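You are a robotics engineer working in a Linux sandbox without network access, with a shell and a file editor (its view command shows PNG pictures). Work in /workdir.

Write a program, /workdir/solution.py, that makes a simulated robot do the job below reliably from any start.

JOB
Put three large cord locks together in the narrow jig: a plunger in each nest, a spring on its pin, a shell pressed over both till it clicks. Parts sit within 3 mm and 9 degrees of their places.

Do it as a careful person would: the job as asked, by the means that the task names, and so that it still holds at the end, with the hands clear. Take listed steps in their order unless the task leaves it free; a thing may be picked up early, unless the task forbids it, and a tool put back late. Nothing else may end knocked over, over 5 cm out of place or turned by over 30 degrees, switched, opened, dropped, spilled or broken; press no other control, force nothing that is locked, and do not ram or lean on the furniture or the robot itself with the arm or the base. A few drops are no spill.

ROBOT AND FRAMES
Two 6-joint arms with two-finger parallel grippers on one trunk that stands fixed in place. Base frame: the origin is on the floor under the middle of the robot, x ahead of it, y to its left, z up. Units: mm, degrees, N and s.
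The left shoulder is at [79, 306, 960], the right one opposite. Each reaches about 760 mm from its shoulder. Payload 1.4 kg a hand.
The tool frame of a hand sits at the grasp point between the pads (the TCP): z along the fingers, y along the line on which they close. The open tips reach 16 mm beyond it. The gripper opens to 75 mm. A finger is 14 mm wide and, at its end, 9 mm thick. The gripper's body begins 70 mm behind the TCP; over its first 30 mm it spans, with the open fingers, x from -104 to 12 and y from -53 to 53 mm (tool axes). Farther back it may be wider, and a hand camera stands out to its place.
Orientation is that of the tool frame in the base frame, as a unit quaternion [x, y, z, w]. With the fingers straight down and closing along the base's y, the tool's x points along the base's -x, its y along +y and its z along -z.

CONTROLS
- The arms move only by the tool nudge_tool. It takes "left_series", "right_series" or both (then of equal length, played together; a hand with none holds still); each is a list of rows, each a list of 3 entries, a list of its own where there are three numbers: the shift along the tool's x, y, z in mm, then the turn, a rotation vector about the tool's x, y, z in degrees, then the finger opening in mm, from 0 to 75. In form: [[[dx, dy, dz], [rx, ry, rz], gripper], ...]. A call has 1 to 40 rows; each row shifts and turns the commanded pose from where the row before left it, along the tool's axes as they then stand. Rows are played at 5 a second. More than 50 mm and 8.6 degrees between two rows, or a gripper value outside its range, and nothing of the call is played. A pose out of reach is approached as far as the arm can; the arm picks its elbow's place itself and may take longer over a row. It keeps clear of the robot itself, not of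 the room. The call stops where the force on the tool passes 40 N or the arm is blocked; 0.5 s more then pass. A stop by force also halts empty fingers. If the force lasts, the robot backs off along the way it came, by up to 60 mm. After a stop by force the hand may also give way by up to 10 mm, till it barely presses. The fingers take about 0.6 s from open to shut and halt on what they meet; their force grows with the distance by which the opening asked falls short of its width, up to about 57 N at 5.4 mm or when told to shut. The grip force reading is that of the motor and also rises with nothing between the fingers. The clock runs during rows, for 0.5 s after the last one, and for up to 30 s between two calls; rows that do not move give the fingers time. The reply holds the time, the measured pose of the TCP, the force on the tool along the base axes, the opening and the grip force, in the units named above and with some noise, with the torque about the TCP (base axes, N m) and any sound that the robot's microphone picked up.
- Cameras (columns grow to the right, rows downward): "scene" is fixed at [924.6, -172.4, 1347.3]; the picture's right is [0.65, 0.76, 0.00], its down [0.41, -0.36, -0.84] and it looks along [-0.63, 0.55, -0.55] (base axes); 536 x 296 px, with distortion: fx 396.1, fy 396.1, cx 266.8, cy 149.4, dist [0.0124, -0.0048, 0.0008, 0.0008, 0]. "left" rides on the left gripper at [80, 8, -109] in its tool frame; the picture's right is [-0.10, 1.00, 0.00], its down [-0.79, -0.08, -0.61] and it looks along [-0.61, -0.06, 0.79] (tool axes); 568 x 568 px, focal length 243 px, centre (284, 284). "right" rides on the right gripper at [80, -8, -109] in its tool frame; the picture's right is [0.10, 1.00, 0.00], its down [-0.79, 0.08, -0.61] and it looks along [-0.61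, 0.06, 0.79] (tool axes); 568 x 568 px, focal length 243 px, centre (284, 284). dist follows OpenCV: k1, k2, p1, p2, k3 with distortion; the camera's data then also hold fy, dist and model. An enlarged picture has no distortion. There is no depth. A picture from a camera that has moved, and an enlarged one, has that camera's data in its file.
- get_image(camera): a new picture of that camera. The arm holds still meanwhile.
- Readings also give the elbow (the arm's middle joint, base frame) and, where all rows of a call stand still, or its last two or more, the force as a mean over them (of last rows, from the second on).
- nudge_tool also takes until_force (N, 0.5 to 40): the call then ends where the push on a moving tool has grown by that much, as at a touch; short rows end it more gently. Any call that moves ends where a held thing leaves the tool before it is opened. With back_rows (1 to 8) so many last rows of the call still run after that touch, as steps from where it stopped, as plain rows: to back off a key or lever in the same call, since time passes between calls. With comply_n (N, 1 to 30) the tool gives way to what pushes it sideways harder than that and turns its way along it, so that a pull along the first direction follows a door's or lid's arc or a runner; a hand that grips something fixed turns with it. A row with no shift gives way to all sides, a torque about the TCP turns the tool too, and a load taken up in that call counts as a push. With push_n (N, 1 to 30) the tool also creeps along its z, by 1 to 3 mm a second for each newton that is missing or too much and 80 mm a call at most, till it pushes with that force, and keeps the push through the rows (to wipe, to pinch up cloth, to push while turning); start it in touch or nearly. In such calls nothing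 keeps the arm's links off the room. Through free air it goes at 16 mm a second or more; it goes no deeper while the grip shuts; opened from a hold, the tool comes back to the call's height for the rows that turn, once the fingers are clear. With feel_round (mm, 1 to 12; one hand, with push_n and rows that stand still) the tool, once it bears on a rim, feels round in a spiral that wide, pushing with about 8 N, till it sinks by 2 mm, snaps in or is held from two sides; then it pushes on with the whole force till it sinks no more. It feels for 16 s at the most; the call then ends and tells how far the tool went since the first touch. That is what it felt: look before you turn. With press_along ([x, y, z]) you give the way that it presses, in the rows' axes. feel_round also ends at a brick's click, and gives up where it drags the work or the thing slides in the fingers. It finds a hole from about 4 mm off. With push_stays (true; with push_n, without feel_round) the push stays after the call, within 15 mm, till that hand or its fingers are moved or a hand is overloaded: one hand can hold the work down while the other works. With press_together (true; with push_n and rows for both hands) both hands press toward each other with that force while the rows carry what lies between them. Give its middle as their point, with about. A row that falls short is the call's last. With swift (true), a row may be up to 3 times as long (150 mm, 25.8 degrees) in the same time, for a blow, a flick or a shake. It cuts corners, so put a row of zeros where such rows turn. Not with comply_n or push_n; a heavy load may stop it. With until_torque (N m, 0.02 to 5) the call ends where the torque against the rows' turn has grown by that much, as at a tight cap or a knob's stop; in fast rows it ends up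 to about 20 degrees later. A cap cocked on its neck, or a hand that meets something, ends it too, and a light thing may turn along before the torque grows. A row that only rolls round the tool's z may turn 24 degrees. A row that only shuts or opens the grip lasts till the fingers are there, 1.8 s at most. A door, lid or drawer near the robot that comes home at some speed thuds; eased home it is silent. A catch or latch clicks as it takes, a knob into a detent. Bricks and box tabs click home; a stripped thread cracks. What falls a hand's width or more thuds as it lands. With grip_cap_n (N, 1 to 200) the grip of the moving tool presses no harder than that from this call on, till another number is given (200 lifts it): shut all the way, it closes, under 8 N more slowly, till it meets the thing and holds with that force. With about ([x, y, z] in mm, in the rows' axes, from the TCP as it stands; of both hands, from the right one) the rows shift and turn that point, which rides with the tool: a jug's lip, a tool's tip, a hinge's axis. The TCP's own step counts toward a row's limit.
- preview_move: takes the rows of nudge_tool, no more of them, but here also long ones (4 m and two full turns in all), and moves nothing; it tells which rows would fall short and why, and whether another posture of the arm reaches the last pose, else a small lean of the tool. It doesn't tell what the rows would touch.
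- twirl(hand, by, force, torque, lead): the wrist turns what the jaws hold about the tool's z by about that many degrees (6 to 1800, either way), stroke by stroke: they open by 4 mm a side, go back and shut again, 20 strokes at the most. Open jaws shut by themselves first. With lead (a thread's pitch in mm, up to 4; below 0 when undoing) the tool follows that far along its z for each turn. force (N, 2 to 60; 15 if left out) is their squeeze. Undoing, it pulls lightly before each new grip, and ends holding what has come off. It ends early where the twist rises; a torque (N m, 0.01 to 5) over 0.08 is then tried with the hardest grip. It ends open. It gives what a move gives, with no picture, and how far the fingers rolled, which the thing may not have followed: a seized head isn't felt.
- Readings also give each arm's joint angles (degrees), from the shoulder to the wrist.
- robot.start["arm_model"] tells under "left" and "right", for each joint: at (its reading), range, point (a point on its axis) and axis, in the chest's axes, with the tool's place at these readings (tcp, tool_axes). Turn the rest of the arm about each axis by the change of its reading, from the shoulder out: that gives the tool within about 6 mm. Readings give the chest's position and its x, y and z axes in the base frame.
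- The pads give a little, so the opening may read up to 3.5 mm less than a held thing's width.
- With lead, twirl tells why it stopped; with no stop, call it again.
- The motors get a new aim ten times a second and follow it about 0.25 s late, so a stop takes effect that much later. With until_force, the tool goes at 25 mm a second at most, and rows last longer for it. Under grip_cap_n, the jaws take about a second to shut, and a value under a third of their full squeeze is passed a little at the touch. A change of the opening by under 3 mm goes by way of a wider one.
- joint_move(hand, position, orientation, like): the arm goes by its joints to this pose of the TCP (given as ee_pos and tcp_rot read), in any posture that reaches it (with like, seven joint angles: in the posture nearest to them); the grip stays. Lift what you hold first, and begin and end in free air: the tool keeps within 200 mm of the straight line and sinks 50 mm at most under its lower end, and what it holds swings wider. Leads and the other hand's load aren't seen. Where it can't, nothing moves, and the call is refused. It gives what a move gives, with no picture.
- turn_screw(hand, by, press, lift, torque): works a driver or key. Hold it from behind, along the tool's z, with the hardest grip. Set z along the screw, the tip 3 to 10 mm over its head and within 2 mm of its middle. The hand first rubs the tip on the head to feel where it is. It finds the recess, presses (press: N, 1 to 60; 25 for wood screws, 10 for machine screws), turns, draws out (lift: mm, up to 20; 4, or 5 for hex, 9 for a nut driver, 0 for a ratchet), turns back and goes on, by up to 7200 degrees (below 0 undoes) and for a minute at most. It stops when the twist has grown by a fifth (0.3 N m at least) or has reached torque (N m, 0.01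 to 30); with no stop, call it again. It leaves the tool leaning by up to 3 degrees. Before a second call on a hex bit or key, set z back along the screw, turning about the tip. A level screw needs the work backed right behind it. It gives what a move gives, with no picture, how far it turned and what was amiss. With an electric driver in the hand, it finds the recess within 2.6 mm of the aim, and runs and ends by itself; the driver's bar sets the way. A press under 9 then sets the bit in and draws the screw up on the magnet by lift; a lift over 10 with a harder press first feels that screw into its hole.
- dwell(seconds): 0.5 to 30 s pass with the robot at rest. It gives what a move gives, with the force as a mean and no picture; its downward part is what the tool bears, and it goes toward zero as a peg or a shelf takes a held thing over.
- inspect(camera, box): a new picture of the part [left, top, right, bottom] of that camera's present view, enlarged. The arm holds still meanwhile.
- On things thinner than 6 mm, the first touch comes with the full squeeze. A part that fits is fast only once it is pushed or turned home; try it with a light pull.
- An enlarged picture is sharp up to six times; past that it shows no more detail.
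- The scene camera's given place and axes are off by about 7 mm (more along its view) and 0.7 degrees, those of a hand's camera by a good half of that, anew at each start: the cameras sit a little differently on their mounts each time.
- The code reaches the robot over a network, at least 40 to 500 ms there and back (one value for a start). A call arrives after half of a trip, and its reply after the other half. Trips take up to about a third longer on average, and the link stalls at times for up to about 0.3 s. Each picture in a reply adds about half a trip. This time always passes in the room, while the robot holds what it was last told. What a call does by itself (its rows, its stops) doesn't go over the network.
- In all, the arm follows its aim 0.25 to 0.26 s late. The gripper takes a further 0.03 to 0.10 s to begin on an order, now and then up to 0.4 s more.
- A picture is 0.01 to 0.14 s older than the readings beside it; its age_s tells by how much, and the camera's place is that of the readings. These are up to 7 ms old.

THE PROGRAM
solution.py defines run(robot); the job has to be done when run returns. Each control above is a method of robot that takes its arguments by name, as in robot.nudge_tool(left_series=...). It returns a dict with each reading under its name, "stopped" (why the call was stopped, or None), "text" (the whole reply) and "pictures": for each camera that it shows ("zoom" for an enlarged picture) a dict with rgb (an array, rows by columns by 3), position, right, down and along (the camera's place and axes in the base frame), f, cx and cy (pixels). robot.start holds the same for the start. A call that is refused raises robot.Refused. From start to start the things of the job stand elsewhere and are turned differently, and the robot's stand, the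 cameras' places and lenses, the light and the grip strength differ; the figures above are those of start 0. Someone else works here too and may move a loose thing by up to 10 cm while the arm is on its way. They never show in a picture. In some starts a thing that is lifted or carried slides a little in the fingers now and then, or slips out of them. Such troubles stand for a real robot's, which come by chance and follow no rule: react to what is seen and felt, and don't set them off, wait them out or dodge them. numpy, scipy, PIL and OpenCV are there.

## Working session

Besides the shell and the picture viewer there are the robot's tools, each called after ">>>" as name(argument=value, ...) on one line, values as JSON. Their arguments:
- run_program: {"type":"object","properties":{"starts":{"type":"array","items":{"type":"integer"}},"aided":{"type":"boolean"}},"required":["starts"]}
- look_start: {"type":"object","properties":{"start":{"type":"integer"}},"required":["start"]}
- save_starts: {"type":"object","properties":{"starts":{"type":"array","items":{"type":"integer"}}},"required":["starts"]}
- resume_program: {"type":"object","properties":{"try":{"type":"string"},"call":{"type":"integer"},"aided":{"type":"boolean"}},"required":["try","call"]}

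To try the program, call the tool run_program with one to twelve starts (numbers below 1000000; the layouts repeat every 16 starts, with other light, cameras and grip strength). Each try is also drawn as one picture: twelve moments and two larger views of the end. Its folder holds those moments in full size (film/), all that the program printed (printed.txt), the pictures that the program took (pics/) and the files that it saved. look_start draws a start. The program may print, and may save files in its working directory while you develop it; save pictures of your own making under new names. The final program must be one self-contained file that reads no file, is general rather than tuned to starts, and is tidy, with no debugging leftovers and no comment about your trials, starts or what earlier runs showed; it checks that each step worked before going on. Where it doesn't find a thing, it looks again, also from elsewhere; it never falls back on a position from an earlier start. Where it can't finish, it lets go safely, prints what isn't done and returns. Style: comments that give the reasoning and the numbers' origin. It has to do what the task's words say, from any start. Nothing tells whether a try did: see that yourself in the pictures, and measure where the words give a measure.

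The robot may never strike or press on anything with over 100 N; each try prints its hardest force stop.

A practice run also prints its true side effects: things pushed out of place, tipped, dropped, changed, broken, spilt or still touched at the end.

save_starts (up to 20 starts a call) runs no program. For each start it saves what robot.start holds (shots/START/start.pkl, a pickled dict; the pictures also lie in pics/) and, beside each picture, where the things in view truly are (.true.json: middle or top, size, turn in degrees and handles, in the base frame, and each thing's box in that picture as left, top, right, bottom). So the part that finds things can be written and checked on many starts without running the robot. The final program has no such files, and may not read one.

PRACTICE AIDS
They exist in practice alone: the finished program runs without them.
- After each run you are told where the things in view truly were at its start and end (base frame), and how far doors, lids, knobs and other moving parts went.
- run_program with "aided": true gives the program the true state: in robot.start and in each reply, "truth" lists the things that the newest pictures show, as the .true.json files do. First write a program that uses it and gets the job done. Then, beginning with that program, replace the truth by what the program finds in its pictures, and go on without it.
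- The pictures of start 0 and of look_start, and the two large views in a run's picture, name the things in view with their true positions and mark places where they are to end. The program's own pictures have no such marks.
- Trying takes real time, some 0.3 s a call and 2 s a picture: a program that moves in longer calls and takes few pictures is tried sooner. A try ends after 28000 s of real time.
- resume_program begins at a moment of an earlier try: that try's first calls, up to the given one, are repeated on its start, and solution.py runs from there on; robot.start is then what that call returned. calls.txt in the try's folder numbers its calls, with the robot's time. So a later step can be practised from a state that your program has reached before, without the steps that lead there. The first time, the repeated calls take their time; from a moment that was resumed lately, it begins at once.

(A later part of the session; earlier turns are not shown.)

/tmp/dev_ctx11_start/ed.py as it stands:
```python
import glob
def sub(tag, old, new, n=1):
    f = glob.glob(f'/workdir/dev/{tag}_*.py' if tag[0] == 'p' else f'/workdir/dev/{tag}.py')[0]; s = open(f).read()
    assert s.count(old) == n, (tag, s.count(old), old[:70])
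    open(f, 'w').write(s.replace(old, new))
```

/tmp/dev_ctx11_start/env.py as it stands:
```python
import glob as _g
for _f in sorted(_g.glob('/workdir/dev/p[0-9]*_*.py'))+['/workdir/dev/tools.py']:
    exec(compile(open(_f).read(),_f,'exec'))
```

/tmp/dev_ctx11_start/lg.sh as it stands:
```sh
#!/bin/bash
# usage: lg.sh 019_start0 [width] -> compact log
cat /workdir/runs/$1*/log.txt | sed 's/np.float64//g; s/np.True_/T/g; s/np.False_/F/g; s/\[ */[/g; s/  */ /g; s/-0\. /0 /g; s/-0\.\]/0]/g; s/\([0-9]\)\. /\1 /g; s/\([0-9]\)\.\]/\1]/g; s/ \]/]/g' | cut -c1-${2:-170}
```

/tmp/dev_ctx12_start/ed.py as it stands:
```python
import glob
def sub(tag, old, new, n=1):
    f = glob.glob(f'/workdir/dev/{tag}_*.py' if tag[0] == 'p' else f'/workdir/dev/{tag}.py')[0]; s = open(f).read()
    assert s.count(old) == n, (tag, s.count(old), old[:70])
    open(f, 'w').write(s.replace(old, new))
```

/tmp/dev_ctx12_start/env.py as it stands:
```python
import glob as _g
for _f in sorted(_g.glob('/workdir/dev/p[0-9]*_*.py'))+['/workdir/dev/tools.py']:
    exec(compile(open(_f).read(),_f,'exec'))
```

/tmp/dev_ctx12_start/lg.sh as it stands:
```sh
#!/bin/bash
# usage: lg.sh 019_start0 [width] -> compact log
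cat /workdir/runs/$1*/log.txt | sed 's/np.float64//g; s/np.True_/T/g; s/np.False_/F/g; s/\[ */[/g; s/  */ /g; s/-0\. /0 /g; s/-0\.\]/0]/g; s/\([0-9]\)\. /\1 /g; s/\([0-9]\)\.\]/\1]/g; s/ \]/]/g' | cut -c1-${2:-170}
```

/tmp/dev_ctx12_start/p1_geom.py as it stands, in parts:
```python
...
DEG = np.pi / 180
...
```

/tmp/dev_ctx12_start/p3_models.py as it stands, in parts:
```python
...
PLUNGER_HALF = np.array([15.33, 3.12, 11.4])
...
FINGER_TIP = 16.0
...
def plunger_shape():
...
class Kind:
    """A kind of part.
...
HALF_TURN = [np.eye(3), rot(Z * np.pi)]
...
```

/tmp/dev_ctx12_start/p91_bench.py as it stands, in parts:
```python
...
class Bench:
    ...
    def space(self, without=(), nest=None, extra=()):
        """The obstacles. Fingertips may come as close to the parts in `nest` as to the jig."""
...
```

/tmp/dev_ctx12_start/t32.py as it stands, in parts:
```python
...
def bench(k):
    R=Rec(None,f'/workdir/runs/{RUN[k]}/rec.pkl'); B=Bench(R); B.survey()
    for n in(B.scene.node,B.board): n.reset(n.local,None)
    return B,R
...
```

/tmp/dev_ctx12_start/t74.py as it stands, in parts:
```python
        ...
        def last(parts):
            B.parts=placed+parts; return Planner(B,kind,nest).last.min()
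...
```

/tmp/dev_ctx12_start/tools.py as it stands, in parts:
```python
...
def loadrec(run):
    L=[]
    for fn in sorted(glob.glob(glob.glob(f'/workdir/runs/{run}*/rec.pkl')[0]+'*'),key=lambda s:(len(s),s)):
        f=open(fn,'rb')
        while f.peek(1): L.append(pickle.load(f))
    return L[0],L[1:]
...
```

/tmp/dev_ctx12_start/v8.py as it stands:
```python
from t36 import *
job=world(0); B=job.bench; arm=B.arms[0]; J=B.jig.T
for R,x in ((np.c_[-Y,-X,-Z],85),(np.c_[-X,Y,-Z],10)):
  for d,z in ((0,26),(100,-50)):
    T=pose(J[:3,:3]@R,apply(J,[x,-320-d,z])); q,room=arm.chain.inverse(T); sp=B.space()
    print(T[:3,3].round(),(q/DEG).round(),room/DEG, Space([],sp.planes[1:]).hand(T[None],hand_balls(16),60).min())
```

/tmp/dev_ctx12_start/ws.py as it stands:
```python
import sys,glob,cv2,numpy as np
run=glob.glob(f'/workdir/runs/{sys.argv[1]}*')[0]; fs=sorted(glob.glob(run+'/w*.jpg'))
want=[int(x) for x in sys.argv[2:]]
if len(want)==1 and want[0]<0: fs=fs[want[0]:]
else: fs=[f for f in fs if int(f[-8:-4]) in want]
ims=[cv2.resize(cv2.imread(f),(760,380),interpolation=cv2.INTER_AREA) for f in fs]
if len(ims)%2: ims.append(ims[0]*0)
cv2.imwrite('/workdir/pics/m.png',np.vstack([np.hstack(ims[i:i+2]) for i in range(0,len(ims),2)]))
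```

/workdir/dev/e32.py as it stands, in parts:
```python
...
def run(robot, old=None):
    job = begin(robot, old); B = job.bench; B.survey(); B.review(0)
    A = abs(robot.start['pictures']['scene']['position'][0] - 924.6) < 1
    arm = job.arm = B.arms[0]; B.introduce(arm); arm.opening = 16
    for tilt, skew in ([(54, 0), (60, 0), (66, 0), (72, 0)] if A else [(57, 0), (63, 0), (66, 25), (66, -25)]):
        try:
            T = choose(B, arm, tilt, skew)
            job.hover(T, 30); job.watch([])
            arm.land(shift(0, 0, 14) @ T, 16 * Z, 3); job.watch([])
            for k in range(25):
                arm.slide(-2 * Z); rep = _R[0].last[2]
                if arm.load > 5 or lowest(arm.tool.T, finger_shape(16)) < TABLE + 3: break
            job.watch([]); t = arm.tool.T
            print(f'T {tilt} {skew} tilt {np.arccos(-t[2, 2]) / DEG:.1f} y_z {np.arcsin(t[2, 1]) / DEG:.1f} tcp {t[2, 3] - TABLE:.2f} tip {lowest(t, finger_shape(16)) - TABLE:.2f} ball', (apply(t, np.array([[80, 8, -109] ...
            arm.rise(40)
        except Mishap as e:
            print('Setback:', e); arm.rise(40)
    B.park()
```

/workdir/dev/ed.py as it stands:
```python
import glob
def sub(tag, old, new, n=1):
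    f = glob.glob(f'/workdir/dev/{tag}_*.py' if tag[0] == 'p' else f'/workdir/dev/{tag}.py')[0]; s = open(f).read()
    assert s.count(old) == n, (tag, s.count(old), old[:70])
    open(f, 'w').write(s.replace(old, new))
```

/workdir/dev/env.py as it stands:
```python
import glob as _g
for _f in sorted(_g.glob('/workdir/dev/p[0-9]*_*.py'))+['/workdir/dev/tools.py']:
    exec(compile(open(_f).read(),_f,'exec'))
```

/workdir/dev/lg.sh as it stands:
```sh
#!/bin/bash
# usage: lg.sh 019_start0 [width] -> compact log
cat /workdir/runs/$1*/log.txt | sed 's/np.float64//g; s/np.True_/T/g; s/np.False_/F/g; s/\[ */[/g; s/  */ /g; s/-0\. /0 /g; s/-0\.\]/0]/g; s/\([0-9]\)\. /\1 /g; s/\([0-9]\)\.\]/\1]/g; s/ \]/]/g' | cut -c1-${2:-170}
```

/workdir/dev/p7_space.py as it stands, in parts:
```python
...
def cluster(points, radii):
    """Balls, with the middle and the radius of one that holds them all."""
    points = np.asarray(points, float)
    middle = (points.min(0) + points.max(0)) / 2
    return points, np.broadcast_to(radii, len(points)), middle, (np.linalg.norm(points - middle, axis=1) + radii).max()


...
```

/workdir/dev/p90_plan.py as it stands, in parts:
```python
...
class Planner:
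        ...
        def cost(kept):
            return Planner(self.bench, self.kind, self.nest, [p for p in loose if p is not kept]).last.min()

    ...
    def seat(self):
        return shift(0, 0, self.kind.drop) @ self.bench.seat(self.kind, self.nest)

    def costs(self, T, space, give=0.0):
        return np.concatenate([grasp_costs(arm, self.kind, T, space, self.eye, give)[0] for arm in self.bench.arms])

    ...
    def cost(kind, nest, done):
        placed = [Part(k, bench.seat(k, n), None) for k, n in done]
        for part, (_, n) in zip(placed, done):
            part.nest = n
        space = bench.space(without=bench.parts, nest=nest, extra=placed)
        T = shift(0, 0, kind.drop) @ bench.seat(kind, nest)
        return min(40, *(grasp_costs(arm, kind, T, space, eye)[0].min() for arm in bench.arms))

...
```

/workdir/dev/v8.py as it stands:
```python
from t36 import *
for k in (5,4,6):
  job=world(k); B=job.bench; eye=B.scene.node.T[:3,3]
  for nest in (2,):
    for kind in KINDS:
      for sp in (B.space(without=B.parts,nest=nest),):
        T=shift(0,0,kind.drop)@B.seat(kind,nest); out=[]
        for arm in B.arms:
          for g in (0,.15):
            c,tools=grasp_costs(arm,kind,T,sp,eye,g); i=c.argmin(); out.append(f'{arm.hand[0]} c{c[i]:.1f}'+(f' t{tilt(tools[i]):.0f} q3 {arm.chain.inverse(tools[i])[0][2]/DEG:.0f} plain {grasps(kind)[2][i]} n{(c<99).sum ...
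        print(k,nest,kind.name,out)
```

```bash
cd /workdir/dev; cat > /tmp/e4.py <<'E'
from ed import sub
sub('p7', """    return [cluster(p, 0.026 * np.maximum(np.hypot(p[:, 0], p[:, 2] - FINGER_TIP) - 8, 0)) for p in groups] + [
        cluster([[79, 8, -129], [79, -8, -129], [78, 0, -109], [55, 0, -112], [30, 0, -115]], [27, 27, 14, 17, 17]),
        cluster([[-44, 0, z] for z in (-120, -150, -180)], 46)]
""", """    # The camera's underside was felt on the table, at leans from 55 to 72 degrees.
    camera = np.array([(x, y, z, r) for y in (-9, 9) for x, z, r in (
        (79, -129, 22), (85, -113, 10), (92, -118, 10), (96, -126, 10), (72, -111, 14), (55, -112, 15), (30, -115, 15))])
    return [cluster(p, 0.026 * np.maximum(np.hypot(p[:, 0], p[:, 2] - FINGER_TIP) - 8, 0)) for p in groups] + [
        cluster(camera[:, :3], camera[:, 3]), cluster([[-44, 0, z] for z in (-120, -150, -180)], 46)]
""")
sub('p7', """    The last two clusters are the camera with its bracket, and the wrist.
""", """    The last cluster is the wrist.
""")
sub('p3', """    grips: the axis that the fingers close along, the point that they aim at, and a cost.
""", """    grips: the axis that the fingers close along, the point that they aim at, a cost, and the turns round the axis.
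""")
sub('p3', """PLUNGER = Kind('plunger', plunger_shape(), PLUNGER_HALF, [(0 * X, 180), (90 * X, 360), (90 * Y, 360)], HALF_TURN,
               [(Y, 5.5 * Z, 0.0), (X, 3 * Z, 1.5)] + [(Y, 7.5 * Z + a * 8 * X, 1.5) for a in (-1, 1)]
               + [(a * Z, b * 8.5 * X, 4.0) for a in (-1, 1) for b in (-1, 1)],
""", """ALL_ROUND = np.arange(0, 360, 3)
# At the end of its reach the hand must lean by about 55 degrees, and holds a part by its near corner.
REACHING = np.arange(117, 135, 1)
PLUNGER = Kind('plunger', plunger_shape(), PLUNGER_HALF, [(0 * X, 180), (90 * X, 360), (90 * Y, 360)], HALF_TURN,
               [(Y, 5.5 * Z, 0.0, ALL_ROUND), (X, 3 * Z, 1.5, ALL_ROUND), (Y, 8 * Z - 10.5 * X, 3.0, REACHING)]
               + [(Y, 7.5 * Z + a * 8 * X, 1.5, ALL_ROUND) for a in (-1, 1)]
               + [(a * Z, b * 8.5 * X, 4.0, ALL_ROUND) for a in (-1, 1) for b in (-1, 1)],
""")
sub('p3', """[(Y, 4 * Z, 0.0)], bite=3.5""", """[(Y, 4 * Z, 0.0, ALL_ROUND)], bite=3.5""")
sub('p3', """             [(Y, 3 * Z, 0.0), (X, 0 * Z, 1.5), (Z, 0 * Z, 2.0), (-Z, 0 * Z, 2.0)],
""", """             [(Y, 3 * Z, 0.0, ALL_ROUND), (X, 0 * Z, 1.5, ALL_ROUND), (Y, 6 * Z - 9 * X, 3.0, REACHING)]
             + [(a * Z, 0 * Z, 2.0, ALL_ROUND) for a in (-1, 1)],
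""")
sub('p90', """    for axis, aim, cost in kind.grips:
        for turn in np.arange(0, 360, 3) * DEG:
""", """    for axis, aim, cost, turns in kind.grips:
        for turn in turns * DEG:
""")
sub('p90', """        self.last = self.costs(self.seat(), bench.space(without, nest))
        if self.last.min() == np.inf:
            self.last = self.costs(self.seat(), bench.space(without, nest), 0.15)
""", """        for self.give in (0.0, 0.15, 0.3):
            self.last = self.costs(self.seat(), bench.space(without, nest), self.give)
            if self.last.min() < np.inf:
                break
""")
sub('p90', """round(arm.width + 1), space, self.eye, 0.2)""", """round(arm.width + 1), space, self.eye, self.give + 0.2)""")
E
PYTHONPATH=. python /tmp/e4.py; sed -i 's/for k in (5,4,6)/for k in (5,)/' v8.py; for f in 0 4 8 12; do echo FAR $f; FAR=$f OMP_NUM_THREADS=1 timeout 300 python v8.py; done
```

```text
FAR 0
5 2 plunger ['l c5.8 t54 q3 34 plain 1.5 n4', 'l c5.8 t54 q3 34 plain 1.5 n6', 'r cinf', 'r cinf']
5 2 spring ['l c2.1 t57 q3 45 plain 0.0 n8', 'l c2.1 t57 q3 45 plain 0.0 n9', 'r c5.8 t60 q3 40 plain 0.6 n4', 'r c5.8 t60 q3 40 plain 0.6 n4']
5 2 shell ['l c5.8 t56 q3 40 plain 3.0 n4', 'l c5.8 t56 q3 40 plain 3.0 n6', 'r cinf', 'r cinf']
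FAR 4
5 2 plunger ['l c7.7 t56 q3 39 plain 3.0 n2', 'l c7.7 t56 q3 39 plain 3.0 n4', 'r cinf', 'r cinf']
5 2 spring ['l c2.5 t57 q3 42 plain 0.0 n8', 'l c2.5 t57 q3 42 plain 0.0 n8', 'r c6.5 t60 q3 37 plain 0.6 n3', 'r c6.5 t60 q3 37 plain 0.6 n4']
5 2 shell ['l c6.6 t56 q3 36 plain 3.0 n3', 'l c6.6 t56 q3 36 plain 3.0 n4', 'r cinf', 'r cinf']
FAR 8
5 2 plunger ['l c8.6 t56 q3 35 plain 3.0 n1', 'l c8.6 t56 q3 35 plain 3.0 n3', 'r cinf', 'r cinf']
5 2 spring ['l c3.1 t57 q3 42 plain 0.6 n7', 'l c3.1 t57 q3 42 plain 0.6 n8', 'r c7.7 t60 q3 32 plain 0.6 n2', 'r c7.7 t60 q3 32 plain 0.6 n3']
5 2 shell ['l c8.2 t57 q3 35 plain 3.0 n2', 'l c8.0 t56 q3 31 plain 3.0 n3', 'r cinf', 'r cinf']
FAR 12
5 2 plunger ['l cinf', 'l c10.1 t56 q3 30 plain 3.0 n2', 'r cinf', 'r cinf']
5 2 spring ['l c3.6 t57 q3 39 plain 0.6 n6', 'l c3.6 t57 q3 39 plain 0.6 n7', 'r c9.9 t63 q3 33 plain 0.0 n1', 'r c9.9 t63 q3 33 plain 0.0 n2']
5 2 shell ['l c11.2 t58 q3 34 plain 3.0 n1', 'l c11.2 t58 q3 34 plain 3.0 n1', 'r cinf', 'r cinf']
```

```bash
cd /workdir/dev; sed -n '/^def seek_in_plane/,/^def spring_shows/p' p8_find.py; sed -n '/^class Node/,/^class View/p' p4_fit.py; ./lg.sh 029_start44 200 | sed -n '/FETCH shell 2/,/PUT AWAY/p' | grep -v "^ fix" | head -50; python ws.py 029_start44 1205 1208 1211 1213
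```

```text
def seek_in_plane(views, kind, T, frame, span, span_deg, others):
    """Find a part that may have slid and turned from T in the x-z plane of a frame, as between the pads.

    Returns the share of it that the views bear out, and its pose.
    """
    views, axes = [v.frozen() for v in views], np.kron(np.eye(2), frame[:3, :3])
    cov = axes @ spread([2, 0.5, 2], [2, 6, 2]) @ axes.T
    steps = np.linspace(-span, span, 2 * int(span) + 1)
    moves, turns = grid(steps, [0.0], steps) @ frame[:3, :3].T, np.arange(-span_deg, span_deg + 1, 6.0)
    scores = np.zeros((len(turns), len(moves)))
    for row, turn in zip(scores, turns):
        trial = Part(kind, screw(frame[:3, 1], T[:3, 3], turn * DEG) @ T, cov)
        for probe in (kind.shape.probe(v, trial, others, 2, 6.0) for v in views):
            if probe.n >= 10:
                row += probe.view.match(probe.points + moves[:, None], probe.directions,
                                        max(round(0.5 * probe.view.scale(T[:3, 3])), 1))
    guesses = np.c_[np.repeat(turns, len(moves)), np.tile(moves, (len(turns), 1))]
    best, most = (0.0, T), -np.inf
    for turn, *move in guesses[peaks(guesses, scores.ravel(), np.array([10, 2.5, 2.5, 2.5]), 5)]:
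        trial = Part(kind, shift(move) @ screw(frame[:3, 1], T[:3, 3], turn * DEG) @ T, cov)
        fit([(v, trial) for v in views], others, (4, 2, 1), 4.0)
        shares, lengths = zip(*(judge(v, trial, others) for v in views))
        if sum(lengths) > most:
            best, most = (next((s for s in shares if s is not None), 0.0), trial.T), sum(lengths)
    return best


def spring_shows(view, plunger, others):
class Node:
    """A pose, in its parent's frame if it has one, and its covariance (None: it is given)."""

    def __init__(self, T, shape=None, cov=None, parent=None):
        self.shape, self.parent = shape, parent
        self.reset(T, cov)

    def reset(self, T, cov):
        self.local, self.prior, self.cov, self.prior_cov = T, T, cov, cov

    def loosen(self, mm, deg):
        """Take the last fit as the prior of the next, allowing for so much change."""
        self.reset(self.local, self.cov + spread(mm, deg))

    @property
    def T(self):
        return self.local if self.parent is None else self.parent.T @ self.local

    def lineage(self):
        return [self] + ([] if self.parent is None else self.parent.lineage())

    def levers(self, points, pull):
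        """For each free node that carries this one: how its six freedoms act on `pull` at the points."""
        for n in self.lineage():
            if n.cov is not None:
                R = np.eye(3) if n.parent is None else n.parent.T[:3, :3]
                yield n, np.c_[pull @ R, np.cross(points - n.T[:3, 3], pull) @ R]


def hidden(points, eye, things, margin=-0.15):
    result = np.zeros(len(points), bool)
    for thing in things:
        back = inv(thing.T)
        result |= thing.shape.hides(apply(back, points), apply(back, eye), margin)
    return result


class View:
FETCH shell 2 t=1890 call 1269
 grasp left cost 8.1 (seat 4.2) [-211 -112.9 16.1] axis [1 0 0] tilt 42 rough False stroke None cpu 0
 obs 1275 jigo- brdo- fngs82 m1.8+0.0
 obs 1275 sho94 shs100 | sh [-2.1 -2.1 -0.2] [6.4 2.5 0.1]
 confirm 1275 shell [-210 -111.3 13.9] up [0.1 0 1] doubt 0.0 nest None home False moved [1.6 -0.9 -2.2]
 grasp left cost 8.2 (seat 4.2) [-210 -111.3 13.9] axis [1 0 0] tilt 43 rough False stroke None cpu 0
 obs 1278 jigo- brdo- fngs85 shs99 sho95 m1.7-0.6
 at 29.5 miss [-1.9 -2.5 -0.5 -0.1 -0.3 0.1] side -1.7 F2 n1 
 obs 1282 jigo- brdo- fngs86 shs100 sho94 m1.8-0.4
 at 29.5 miss [-0.4 1.1 -0.3 -0.5 -0.1 -0.1] side 0.9 F2 n2 
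 obs 1285 jigo- brdo- fngs72 shs- sho92 m1.7-0.7
 at 0.0 miss [-1.3 0.7 0.5 -0.6 -0.3 -0.1] side 1.2 F2 n1 
 grip 1286 0 40.4 
 obs 1289 jigo- brdo- fngs100 shs- sho91 | sh [-0.9 -0.1 -0.1] [0.8 0.3 -0.4] m1.8-0.1
 target t=1936 final True [68.6 -0.2 38.3] up [0 0 1] tilt 43 cpu 0
 obs 1293 jigo91 brdo- fngs98 pls96 plo87 shs- sho79 m1.8-0.5
 spring? True [0.98 0.98 0.98 0 0 0 0]
 obs 1296 jigo93 brdo- fngs99 pls99 plo87 shs- sho84 m1.8-0.4
 spring? True [0.99 0.98 0.99 0.49 0.49 0.36 0.35]
 at 27.4 miss [0.8 1.2 0.6 0.7 -0.8 -0.1] side -0.1 F1 n1 
 obs 1299 jigo95 brdo- fngs97 shs- sho83 m1.8-0.2
 at 19.0 miss [0.9 0.6 -0.2 -0.3 -0.2 -0.2] side -0.5 F0 n1 
 obs 1302 jigo95 brdo- fngs96 shs- sho83 m1.8-0.1
 at 11.5 miss [0.6 0.1 0.2 -0.1 -0.3 -0.1] side -0.4 F1 n1 
 obs 1305 jigo93 brdo- fngs97 shs- sho83 m1.8-0.2
 at 4.0 miss [0.8 0.7 1 0.1 -0.2 -0.1] side -0.3 F2 n1 
 slide 1306 [0 0 -3.5] [-1.1 0.2 1.9] None
 bear 1307 10 [0.4 0.2 7.4] snap
 bear 1308 0 [-6.6 4 1.1] None
 grip 1309 49.4 49.3 
 obs 1312 jigo95 brdo- fngs96 m1.8-0.2
 seek shell 0.86 [0.3 0.2 -4.3 0.1 0.1 0.6] cpu 1.0
 obs 1312 jigo95 brdo- fngs96 shs100 sho85 m1.8-0.3
 examine 1312 2 [('shell', True, True, '[0.3 0.1 -0.2]'), ('plunger', True, False, '[-0.3 -0.3 -0.3]'), ('spring', True, False, '[0.1 -0.2 -0.1]')]
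FETCH shell 1 t=1968 call 1312
 grasp left cost 24.2 (seat 4.0) [-87.5 -51.4 6.5] axis [1 0 0] tilt 21 rough False stroke None cpu 10
 obs 1318 jigo90 brdo85 fngs83 m1.8-0.0
 obs 1318 sho97 shs99 | sh [0.1 0.4 -0.4] [-0.1 0.5 -5.2]
 confirm 1318 shell [-86.7 -51.4 6.1] up [0 1 0] doubt 0.0 nest None home False moved [0 -0.9 -0.4]
 grasp left cost 24.3 (seat 4.0) [-86.7 -51.4 6.1] axis [1 0 0] tilt 24 rough False stroke None cpu 0
 obs 1321 jigo86 brdo78 fngs83 shs- sho100 m1.8+0.0
 at 14.5 miss [-0.9 -0.4 -2.1 1 -0.2 0.2] side -0.4 F2 n1 
 obs 1324 jigo83 brdo79 fngs82 shs- sho99 m1.7-0.0
 at 0.0 miss [-1.8 -1 -0.2 1 0.3 0.4] side -0.5 F3 n1 
 grip 1325 0 40.5 
 obs 1328 jigo91 brdo80 fngs81 shs100 sho97 m1.7-0.0
 target t=2002 final False [70 -259 6.5] up [0 1 0] tilt 24 cpu 1
 obs 1332 jigo- brdo- fngs100 shs100 sho98 m1.7-0.4
 obs 1335 jigo- brdo- fngs96 shs100 sho98 m1.7-0.2
 at 5.0 miss [0.4 -3.7 1 0.3 0.8 0.3] side -2.7 F2 n1 
```

View /workdir/pics/m.png

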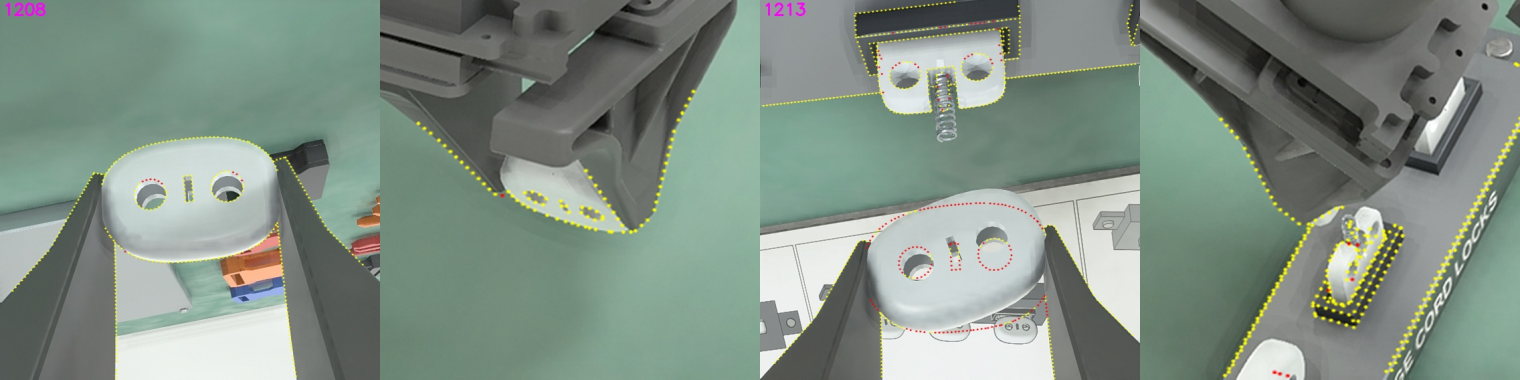

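```bash
cd /workdir/dev; ./lg.sh 029_start44 200 | grep -v "^ fix" | sed -n '/obs 77[0-9]/,/examine 80/p' | head -40; cat > wz.py <<'E'
import sys,glob,cv2,numpy as np
from env import *
st,L=loadrec(sys.argv[1]); ims=[]
for n in map(int,sys.argv[2:]):
    for m in (n-1,n):
        im=list(L[m-1][2]['pictures'].values())[0]['rgb']; h,w=im.shape[:2]; r=int(h*0.3)
        im=cv2.resize(im[h//2-r:h//2+r,w//2-r:w//2+r],(380,380),interpolation=cv2.INTER_CUBIC)[...,::-1].copy(); cv2.putText(im,str(m),(4,22),0,.8,(255,0,255),2); ims.append(im)
while len(ims)%4: ims.append(ims[0]*0)
cv2.imwrite('/workdir/pics/m.png',np.vstack([np.hstack(ims[i:i+4]) for i in range(0,len(ims),4)]))
E
python wz.py 029_start44 792 795 337 340
```

```text
 obs 771 jigo- brdo83 fngs77 sps99 spo80 m1.8+0.8
 at 14.1 miss [-2.9 1 0.6 -0.1 -0.4 -0.1] side 2.6 F1 n1 
 obs 774 jigo- brdo83 fngs74 sps100 spo80 m1.9+0.6
 at 14.1 miss [-1.6 0.7 -0.7 0 -0.5 0] side 0.9 F1 n1 
 obs 777 jigo- brdo85 fngs75 sps100 spo87 m1.9-0.5
 at 0.0 miss [-1 -0.3 0.3 0 -0.3 -0.2] side 1.0 F1 n1 
 grip 778 0 3.6 
 obs 781 jigo- brdo87 fngs81 sps- spo99 | sp [-0.6 0 -0.9] [0 0 0] m1.9+0.0
 target t=1132 final True [0.3 -0.1 40.3] up [0 0 1] tilt 33 cpu 0
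 obs 785 jigo94 brdo- fngs- pls97 plo90 sps- spo98 m2.0-0.1
 obs 788 jigo95 brdo- fngs- pls100 plo91 sps- spo98 m1.9-0.0
 at 12.3 miss [1.2 -0.9 2.2 0 0.3 -0.5] side -1.5 F0 n1 
 obs 792 jigo95 brdo- fngs- pls100 plo92 sps- spo98 m1.9-0.2
 at 12.3 miss [0.8 1 0.6 0.2 0.3 -0.4] side -0.4 F0 n2 
 obs 795 jigo96 brdo- fngs- m2.0+0.1
 at 5.0 miss [0.5 0 0.5 0.2 0.3 -0.5] side -0.5 F1 n1 
 grip 796 12.6 12.6 
 obs 799 jigo95 brdo- fngs- m2.0+0.1
 seek shell 0.23 [-4.9 0.3 -3.8 -1.9 7.5 1.6] cpu 1.4
 seek plunger 0.91 [0.2 0 -4.3 0 0.2 0.3] cpu 1.1
 obs 799 jigo95 brdo- fngs- pls96 plo90 m2.0+0.1
 spring? False [0 0 0 0 0 0 0]
 examine 799 1 [('plunger', True, False, '[0.2 -0.1 -0.3]')]
review t=1159
 note 816 cpu 13 unsure set()
 found spring [1.2 17.7 19.4] up [0 1 0] doubt 0.0 nest None home False
FETCH spring 1 t=1169 call 816
 grasp right cost 4.7 (seat 1.4) [201.9 -58.7 8.4] axis [0.2 1 0] tilt 51 rough False stroke None cpu 0
 obs 822 jigo- brdo- fngs100 m-1.8+0.0
 obs 822 spo100 sps99
 confirm 822 spring [201.4 -59 8.4] up [0 0 1] doubt 0.0 nest None home False moved [-0.2 0.5 0]
 grasp right cost 4.7 (seat 1.4) [201.4 -59 8.4] axis [0.2 1 0] tilt 51 rough False stroke None cpu 0
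 obs 825 jigo- brdo- fngs98 sps100 spo100 m-1.8+0.2
 at 14.8 miss [0 -0.3 -0.3 -0.3 -0.2 -0.3] side -0.1 F3 n1 
 obs 828 jigo- brdo- fngs77 sps- spo100 m-1.8+0.2
 at 0.0 miss [-0.7 0.1 -0.1 -0.3 0 -0.5] side -0.1 F4 n1 
 grip 829 0 4.0 
 obs 832 jigo- brdo- fngs99 sps- spo100 m-1.8-0.0
 target t=1208 final True [0.3 -0.1 40.2] up [0 0 1] tilt 51 cpu 0
 obs 836 jigo91 brdo- fngs99 pls98 plo89 sps- spo81 m-1.5+0.1
```

View /workdir/pics/m.png

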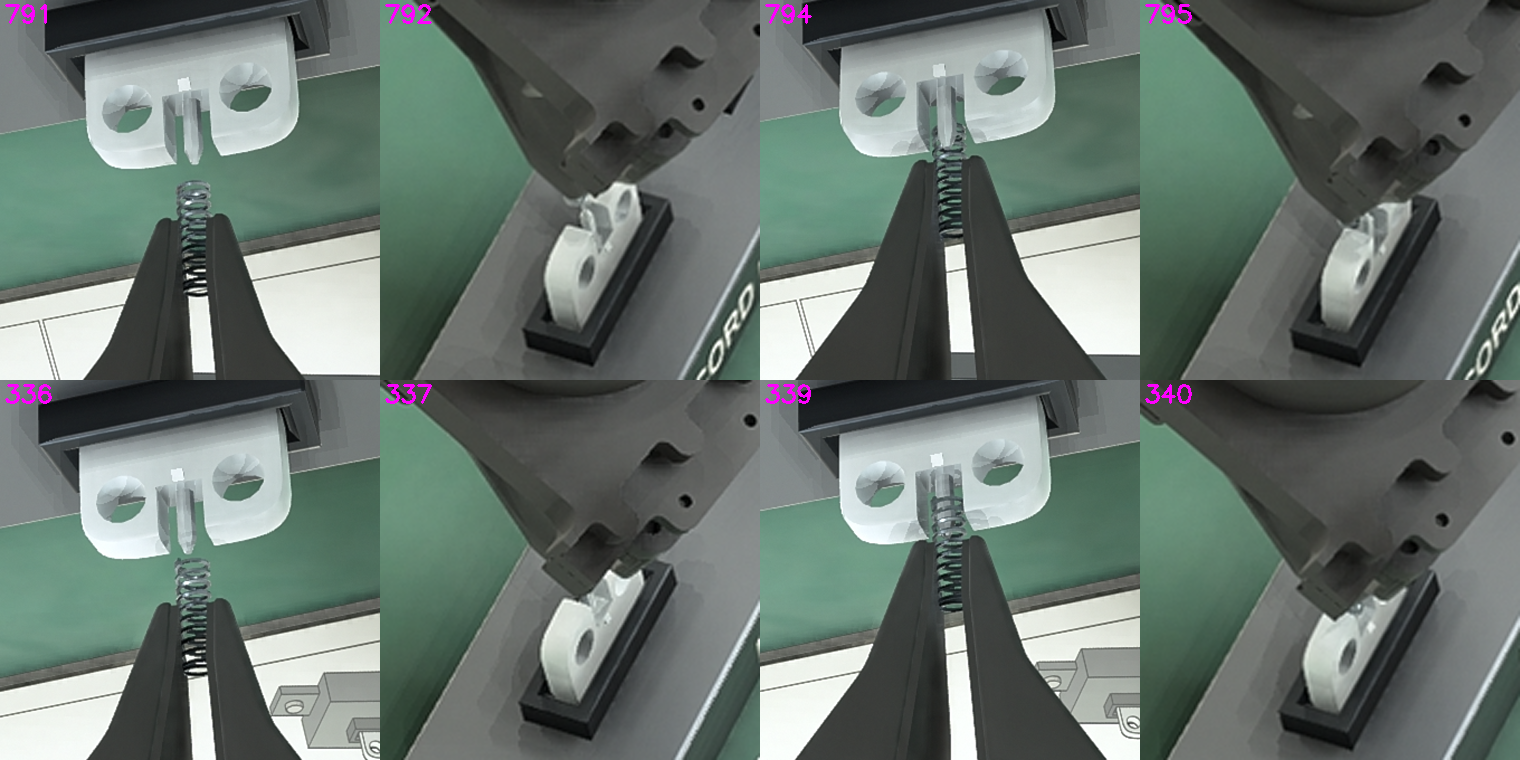

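```bash
cd /workdir/dev; sed -n '/^class View/,$p' p4_fit.py
```

```text
class View:
    """One picture. `cam` is the Node of the camera's pose (x right, y down, z along)."""

    def __init__(self, picture, cam=None, blockers=()):
        self.rgb = picture['rgb']
        self.f, self.c = picture['f'], np.array([picture['cx'], picture['cy']]) - 0.5
        self.k1 = picture['dist'][0] if 'dist' in picture else 0.0
        self.size = np.array(self.rgb.shape[1::-1])
        axes = np.c_[picture['right'], picture['down'], picture['along']]
        self.read = pose(Rotation.from_matrix(axes).as_matrix(), picture['position'])
        self.cam = cam or Node(self.read)
        self.blockers = list(blockers)        # nodes that may stand in the way, as the hands do
        self.fields, self.redrawn = {}, {}

    def tone(self):
        # The square root evens out the grain and brings up the edges of the dark jig.
        return cv2.GaussianBlur(np.sqrt(self.rgb.astype(np.float32) * 255 + 800), (0, 0), 0.7)

    def grey(self):
        return cv2.GaussianBlur(np.sqrt(self.rgb.astype(np.float32) * 255 + 800).mean(2), (0, 0), 0.45)

    def frozen(self):
        """This view with the camera taken as given, where it is now."""
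        view = copy.copy(self)
        view.cam, view.redrawn = Node(self.cam.T), {}
        return view

    def crop(self, point, radius):
        """Only so much of this view as shows a box round a point: that is quicker to work on."""
        uv = self.project(point + box(radius, radius, radius))
        low = np.clip(uv.min(0), 0, self.size - 8).astype(int)
        high = np.clip(uv.max(0), low + 8, self.size).astype(int)
        window = np.s_[low[1]:high[1], low[0]:high[0]]
        view = copy.copy(self)
        view.rgb, view.c, view.size = self.rgb[window], self.c - low, high - low
        view.fields, view.redrawn = {}, {}
        for name in {'tone', 'grey', 'white'} & set(vars(self)):
            setattr(view, name, getattr(self, name)[window])
        return view

    def white(self):
        """Soft mask of white plastic. The mat is low in red and the board in blue."""
        level = cv2.GaussianBlur(self.rgb[..., ::2].min(2).astype(np.float32), (0, 0), 1)
        mat = colours(self.rgb[::3, ::3])[0] > 0.5
        usual = np.median(level[::3, ::3][mat]) if mat.mean() > 0.03 else 70
        return np.clip((level - 1.15 * usual - 15) / 30, 0, 1)

    def project(self, points):
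        p = apply(inv(self.cam.T), points)
        xy = p[..., :2] / np.maximum(p[..., 2:], 1.0)
        return xy * (1 + self.k1 * (xy ** 2).sum(-1, keepdims=True)) * self.f + self.c

    def rays(self, pixels):
        xy = (np.asarray(pixels, float) - self.c) / self.f
        xy = xy / (1 + self.k1 * (xy ** 2).sum(-1, keepdims=True))
        return unit(np.concatenate([xy, np.ones_like(xy[..., :1])], -1)) @ self.cam.T[:3, :3].T

    def on_level(self, pixels, z):
        eye, d = self.cam.T[:3, 3], self.rays(pixels)
        return eye + d * ((z - eye[2]) / np.minimum(d[..., 2:], -0.02))

    def scale(self, point):
        """Pixels per mm at a point."""
        return self.f / max(apply(inv(self.cam.T), point)[2], 30.0)

    def inside(self, pixels, border=2):
        return ((pixels > border) & (pixels < self.size - 1 - border)).all(-1)

    def sample(self, image, pixels):
        p = pixels.astype(np.float32)
        return cv2.remap(image, p[..., 0], p[..., 1], cv2.INTER_LINEAR, borderMode=cv2.BORDER_REPLICATE)

    def ripple(self, kernel):
        """Near 1 where light and dark alternate within the kernel, but 0 at a plain edge."""
        depth = (cv2.morphologyEx(self.grey, cv2.MORPH_CLOSE, kernel)
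                 - cv2.morphologyEx(self.grey, cv2.MORPH_OPEN, kernel))
        return depth ** 3 / (depth ** 3 + 11.0 ** 3)

    def wires(self, T):
        """This view, redrawn to be bright where wires cross the axis of a spring at T."""
        a, b = self.project(apply(T, [-Z, Z]))
        way, size = round(heading(b - a) / (10 * DEG)) % 18, max(round(self.scale(T[:3, 3])), 2)
        if (way, size) not in self.redrawn:
            # The kernel is 2 mm long, a little more than the pitch.
            end = np.round(size * np.array([np.cos(way * 10 * DEG), np.sin(way * 10 * DEG)])).astype(int)
            kernel = cv2.line(np.zeros((2 * size + 1,) * 2, np.uint8), (size - end).tolist(),
                              (size + end).tolist(), 1)
            patch = cv2.morphologyEx(self.ripple(kernel), cv2.MORPH_CLOSE, round_kernel(0.7 * size))
            view = self.redrawn[way, size] = copy.copy(self)
            view.tone = np.dstack([cv2.GaussianBlur(patch * 100, (0, 0), 0.5 + 0.12 * size)] * 3)
            view.fields, view.redrawn = {}, {}
        return self.redrawn[way, size]

    def edge_field(self, blur):
        """Edge direction (angle doubled, so that both senses agree) times a levelled strength."""
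        if blur not in self.fields:
            gx, gy = (cv2.Sobel(self.tone, cv2.CV_32F, *k) / 5.3 for k in ((1, 0), (0, 1)))
            power = (gx * gx + gy * gy).mean(2)
            field = np.dstack([(gx * gx - gy * gy).mean(2), 2 * (gx * gy).mean(2)])
            self.fields[blur] = cv2.GaussianBlur(field / (power + 7.0 ** 2)[..., None], (0, 0), blur)
        return self.fields[blur]

    def agreement(self, pixels, across, blur):
        """How well rows of pixels lie on edges of the picture that have the normals `across`."""
        field = self.sample(self.edge_field(blur), pixels)
        score = (field[..., 0] * (across[..., 0] ** 2 - across[..., 1] ** 2)
                 + field[..., 1] * 2 * across[..., 0] * across[..., 1])
        return (score * self.inside(pixels)).mean(-1)

    def match(self, points, directions, blur):
        """The same for edge points in space (guess, point, 3) with their directions."""
        uv = self.project(points)
        return self.agreement(uv, unit(self.project(points + directions) - uv)[..., ::-1] * [1, -1], blur)

    def blocked(self, points, others=(), own=None):
        return hidden(points, self.cam.T[:3, 3], [o for o in others if o is not own and o not in self.blockers]) | \
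            hidden(points, self.cam.T[:3, 3], [b for b in self.blockers if b is not own], 0.4)

    def lever(self, points, across):
        """How far points move along `across` in the picture, per mm that they move in space."""
        uv = self.project(points)
        return np.stack([((self.project(points + 0.01 * e) - uv) * across).sum(1) * 100 for e in (X, Y, Z)], 1)


class Probe:
    """The picture's edge strength across each visible edge point of a body in a view."""

    def __init__(self, view, body, others, reach, step=5.0, soft=0.0):
        self.view, self.body, self.soft = view, body, soft * view.scale(body.T[:3, 3])
        reach = max(reach, 2.5 * self.soft + 2)
        eye = view.cam.T[:3, 3]
        step = max(step / view.scale(body.T[:3, 3]), 0.25)
        p, d, out = body.shape.samples(apply(inv(body.T), eye), step)
        p, d, out = apply(body.T, p), d @ body.T[:3, :3].T, out @ body.T[:3, :3].T
        keep = view.inside(view.project(p)) & ((p - eye) @ view.cam.T[:3, 2] > 20)
        self.whole = int(keep.sum())
        keep[keep] = ~view.blocked(p[keep], others, body)
        p, d, out = p[keep], d[keep], out[keep]
        self.n, self.points, self.directions = len(p), p, d
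        if self.n < 3:
            self.n = 0
            return
        self.uv = view.project(p)
        along = unit(view.project(p + 0.1 * d) - self.uv)
        self.across = along[:, ::-1] * [1, -1]
        self.lever = pull = view.lever(p, self.across)
        self.offsets = np.arange(-reach, reach + 0.1, 0.5 if reach < 8 else 1.0)
        grid = self.uv[:, None] + self.across[:, None] * self.offsets[None, :, None]
        slope = sum(view.sample(view.tone, grid + s * 0.75 * self.across[:, None] + t * along[:, None]) * s
                    for s in (-1, 1) for t in (-1.5, 0, 1.5)) / 3
        strength = np.linalg.norm(slope, axis=2) / np.sqrt(3)
        side = np.sign(((np.cross(d, unit(p - eye)) * out).sum(1))
                       * (np.cross(d, unit(p - eye)) * pull).sum(1))
        strength[slope.sum(2) * side[:, None] > 0] *= 0.35
        # Only ridges count, each at its own sub-pixel place.
        left, mid, right = strength[:, :-2], strength[:, 1:-1], strength[:, 2:]
        ridge = (mid >= left) & (mid > right)
        fine = 0.5 * (left - right) / np.minimum(left - 2 * mid + right, -1e-6)
        self.places = self.offsets[1:-1] + np.clip(fine, -0.5, 0.5) * (self.offsets[1] - self.offsets[0])
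        # Grain gives slopes of 1 to 2 levels; from about 8 on an edge is certain.
        self.weights = np.where(ridge, mid ** 3 / (mid ** 3 + 6.0 ** 3) * (1 + mid / 60), 0.0)

    def seek(self, span):
        """Pull toward the shift of the whole outline, up to span mm, that suits the picture best."""
        reach = min(span * self.view.scale(self.body.T[:3, 3]), 90)
        step = max(1.5, reach / 22)
        shifts = grid(*[np.arange(-reach, reach + 0.1, step)] * 2)
        pick = np.linspace(0, self.n - 1, min(self.n, 160)).astype(int)
        scores = self.view.agreement(self.uv[pick] + shifts[:, None], self.across[pick], round(step * 0.8))
        # Along a straight edge all shifts score alike: a slight bias keeps the least of them.
        best = shifts[(scores - 0.04 * (shifts ** 2).sum(1) / reach ** 2).argmax()]
        self.places, self.weights = (self.across @ best)[:, None], None

    def pull(self, moved, blur):
        """Per point: where the edge is expected, given the points have moved so, and how surely."""
        if self.weights is None:
            return self.places[:, 0], np.ones(self.n)
        w = self.weights * np.exp(-0.5 * ((self.places - moved[:, None]) / max(blur, self.soft)) ** 2)
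        total = w.sum(1)
        return (w * self.places).sum(1) / (total + 1e-9), total / (total + 0.25)

    def support(self, blur=1.0):
        """The share of the points that lie on an edge of the picture."""
        return float(np.minimum(self.pull(np.zeros(self.n), blur)[1] * 1.25, 1).mean()) if self.n else 0.0


def free_nodes(pairs):
    return list(dict.fromkeys(n for view, body in pairs for n in view.cam.lineage() + body.lineage()
                              if n.cov is not None))


def remember(nodes):
    """A function that puts these nodes back as they are now."""
    saved = [(n, n.local, n.cov) for n in nodes]

    def restore():
        for n, local, cov in saved:
            n.local, n.cov = local, cov
    return restore


def fit(pairs, others=(), blurs=(4, 2, 1), step=5.0, seek=0.0):
    """Move the free nodes till the shapes lie on the pictures' edges. pairs: (view, body).

    Each round probes the pictures anew and pulls every edge point toward the ridges within
    about `blur` pixels. With `seek`, a first round looks for the last outline up to so many mm off.
    Returns the last probes, taken at the result.
    """
    bodies = list(dict.fromkeys([b for _, b in pairs] + list(others)))
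    nodes = free_nodes(pairs)
    slot = {n: slice(6 * k, 6 * k + 6) for k, n in enumerate(nodes)}
    size = 6 * len(nodes)
    for turn, blur in enumerate(([2] if seek else []) + list(blurs) if nodes else ()):
        probes = [b.shape.probe(v, b, bodies, 2.5 * blur + 2, step) for v, b in pairs]
        if seek and not turn and probes[-1].n:
            probes[-1].seek(seek)
        probes = [p for p in probes if p.n]
        H0, g0, rows = np.zeros((size, size)), np.zeros(size), []
        for n in nodes:
            H0[slot[n], slot[n]] = np.linalg.inv(n.prior_cov)
            g0[slot[n]] = H0[slot[n], slot[n]] @ gap(n.prior, n.local)
        for p in probes:
            rows.append(np.zeros((p.n, size)))
            for n, part in (*p.body.levers(p.points, p.lever), *p.view.cam.levers(p.points, -p.lever)):
                rows[-1][:, slot[n]] += part
        d, H = np.zeros(size), H0
        for _ in range(8):
            H, g = H0.copy(), g0.copy()
            for p, J in zip(probes, rows):
                target, sure = p.pull(J @ d, blur)
                # Neighbouring points share their errors: each counts as good to 2 pixels only.
                JW = J.T * (sure / max(2.0, blur, p.soft) ** 2)
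                H += JW @ J
                g += JW @ target
            d = np.linalg.solve(H, g)
        cov = np.linalg.inv(H)
        for n in nodes:
            n.local, n.cov = nudged(n.local, d[slot[n]]), cov[slot[n], slot[n]]
    return [b.shape.probe(v, b, bodies, 4, step) for v, b in pairs]


def observe(sights, others=()):
    """Fit one (view, body, seek) after the other, keeping only those that the pictures bear out.

    Returns each one's support, 0 if it was not kept, or None if too little of it is in sight.
    """
    others = [*others, *(body for _, body, _ in sights)]
    kept, before, most, result = [], [], 0.0, []
    for view, body, seek in sights:
        if Probe(view, body, others, 2, 3.0).n < 10:
            result.append(None)
            continue
        pairs = kept + [(view, body)]
        restore = remember(free_nodes(pairs))
        probes = fit(pairs, others, step=4.0, seek=seek)
        after, proof = [p.support() for p in probes], sum(p.n * (p.support() - Shape.least) for p in probes)
        # It must not spoil the earlier fits, unless it outweighs them.
        harmless = all(new > old - 0.12 for new, old in zip(after, before))
        if after[-1] >= body.shape.least and (harmless or proof > most):
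            kept, before, most = pairs, after, proof
            result.append(after[-1])
        else:
            restore()
            result.append(0.0)
    return result


def peaks(guesses, scores, apart, count):
    """Indices of the best guesses that differ from each other by more than `apart`."""
    chosen, open_ = [], np.ones(len(scores), bool)
    while len(chosen) < count and open_.any():
        k = int(np.where(open_, scores, -np.inf).argmax())
        chosen.append(k)
        open_ &= (np.abs(guesses - guesses[k]) > apart).any(1)
    return chosen


def grid(*axes):
    return np.stack(np.meshgrid(*axes, indexing='ij'), -1).reshape(-1, len(axes))


def mean_support(probes):
    return sum(p.support() * p.n for p in probes) / max(sum(p.n for p in probes), 1)


def register(view, mover, bodies, wide_deg, others=(), tries=3, least=0.72):
    """Fit `mover`, which carries the camera, to bodies of known pose if it may be off by so many degrees."""
    start, eye, nodes = mover.local, view.cam.T[:3, 3], free_nodes([(view, b) for b in bodies])
    probes = [Probe(view, b, [*bodies, *others], 2, 8.0) for b in bodies]
    if sum(p.n for p in probes) < 20:
        return 0.0
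    points, directions = (np.concatenate([getattr(p, k) for p in probes]) for k in ('points', 'directions'))
    pick = np.linspace(0, len(points) - 1, 200).astype(int)
    step = max(3.0 / view.f, wide_deg * DEG / 14)
    pans = np.arange(-wide_deg * DEG, wide_deg * DEG + step / 2, step)
    sight = unit(points.mean(0) - eye)
    side = unit(np.cross(sight, view.cam.T[:3, 0]))
    turns = grid(pans, pans, np.linspace(-1, 1, 7) * wide_deg * DEG) @ [side, np.cross(sight, side), sight]
    R = Rotation.from_rotvec(turns).as_matrix()
    scores = view.match((points[pick] - eye) @ R + eye, directions[pick] @ R, round(step * view.f * 0.8))
    results = [(least, remember(nodes))]
    for k in peaks(turns, scores, 2.5 * step, tries):
        results[0][1]()
        mover.local = screw(turns[k], eye, 1.0) @ start
        results.append((mean_support(fit([(view, b) for b in bodies], others, (6, 4, 2, 1), 7.0)), remember(nodes)))
    support, restore = max(results, key=lambda r: r[0])
    restore()
    return support
```

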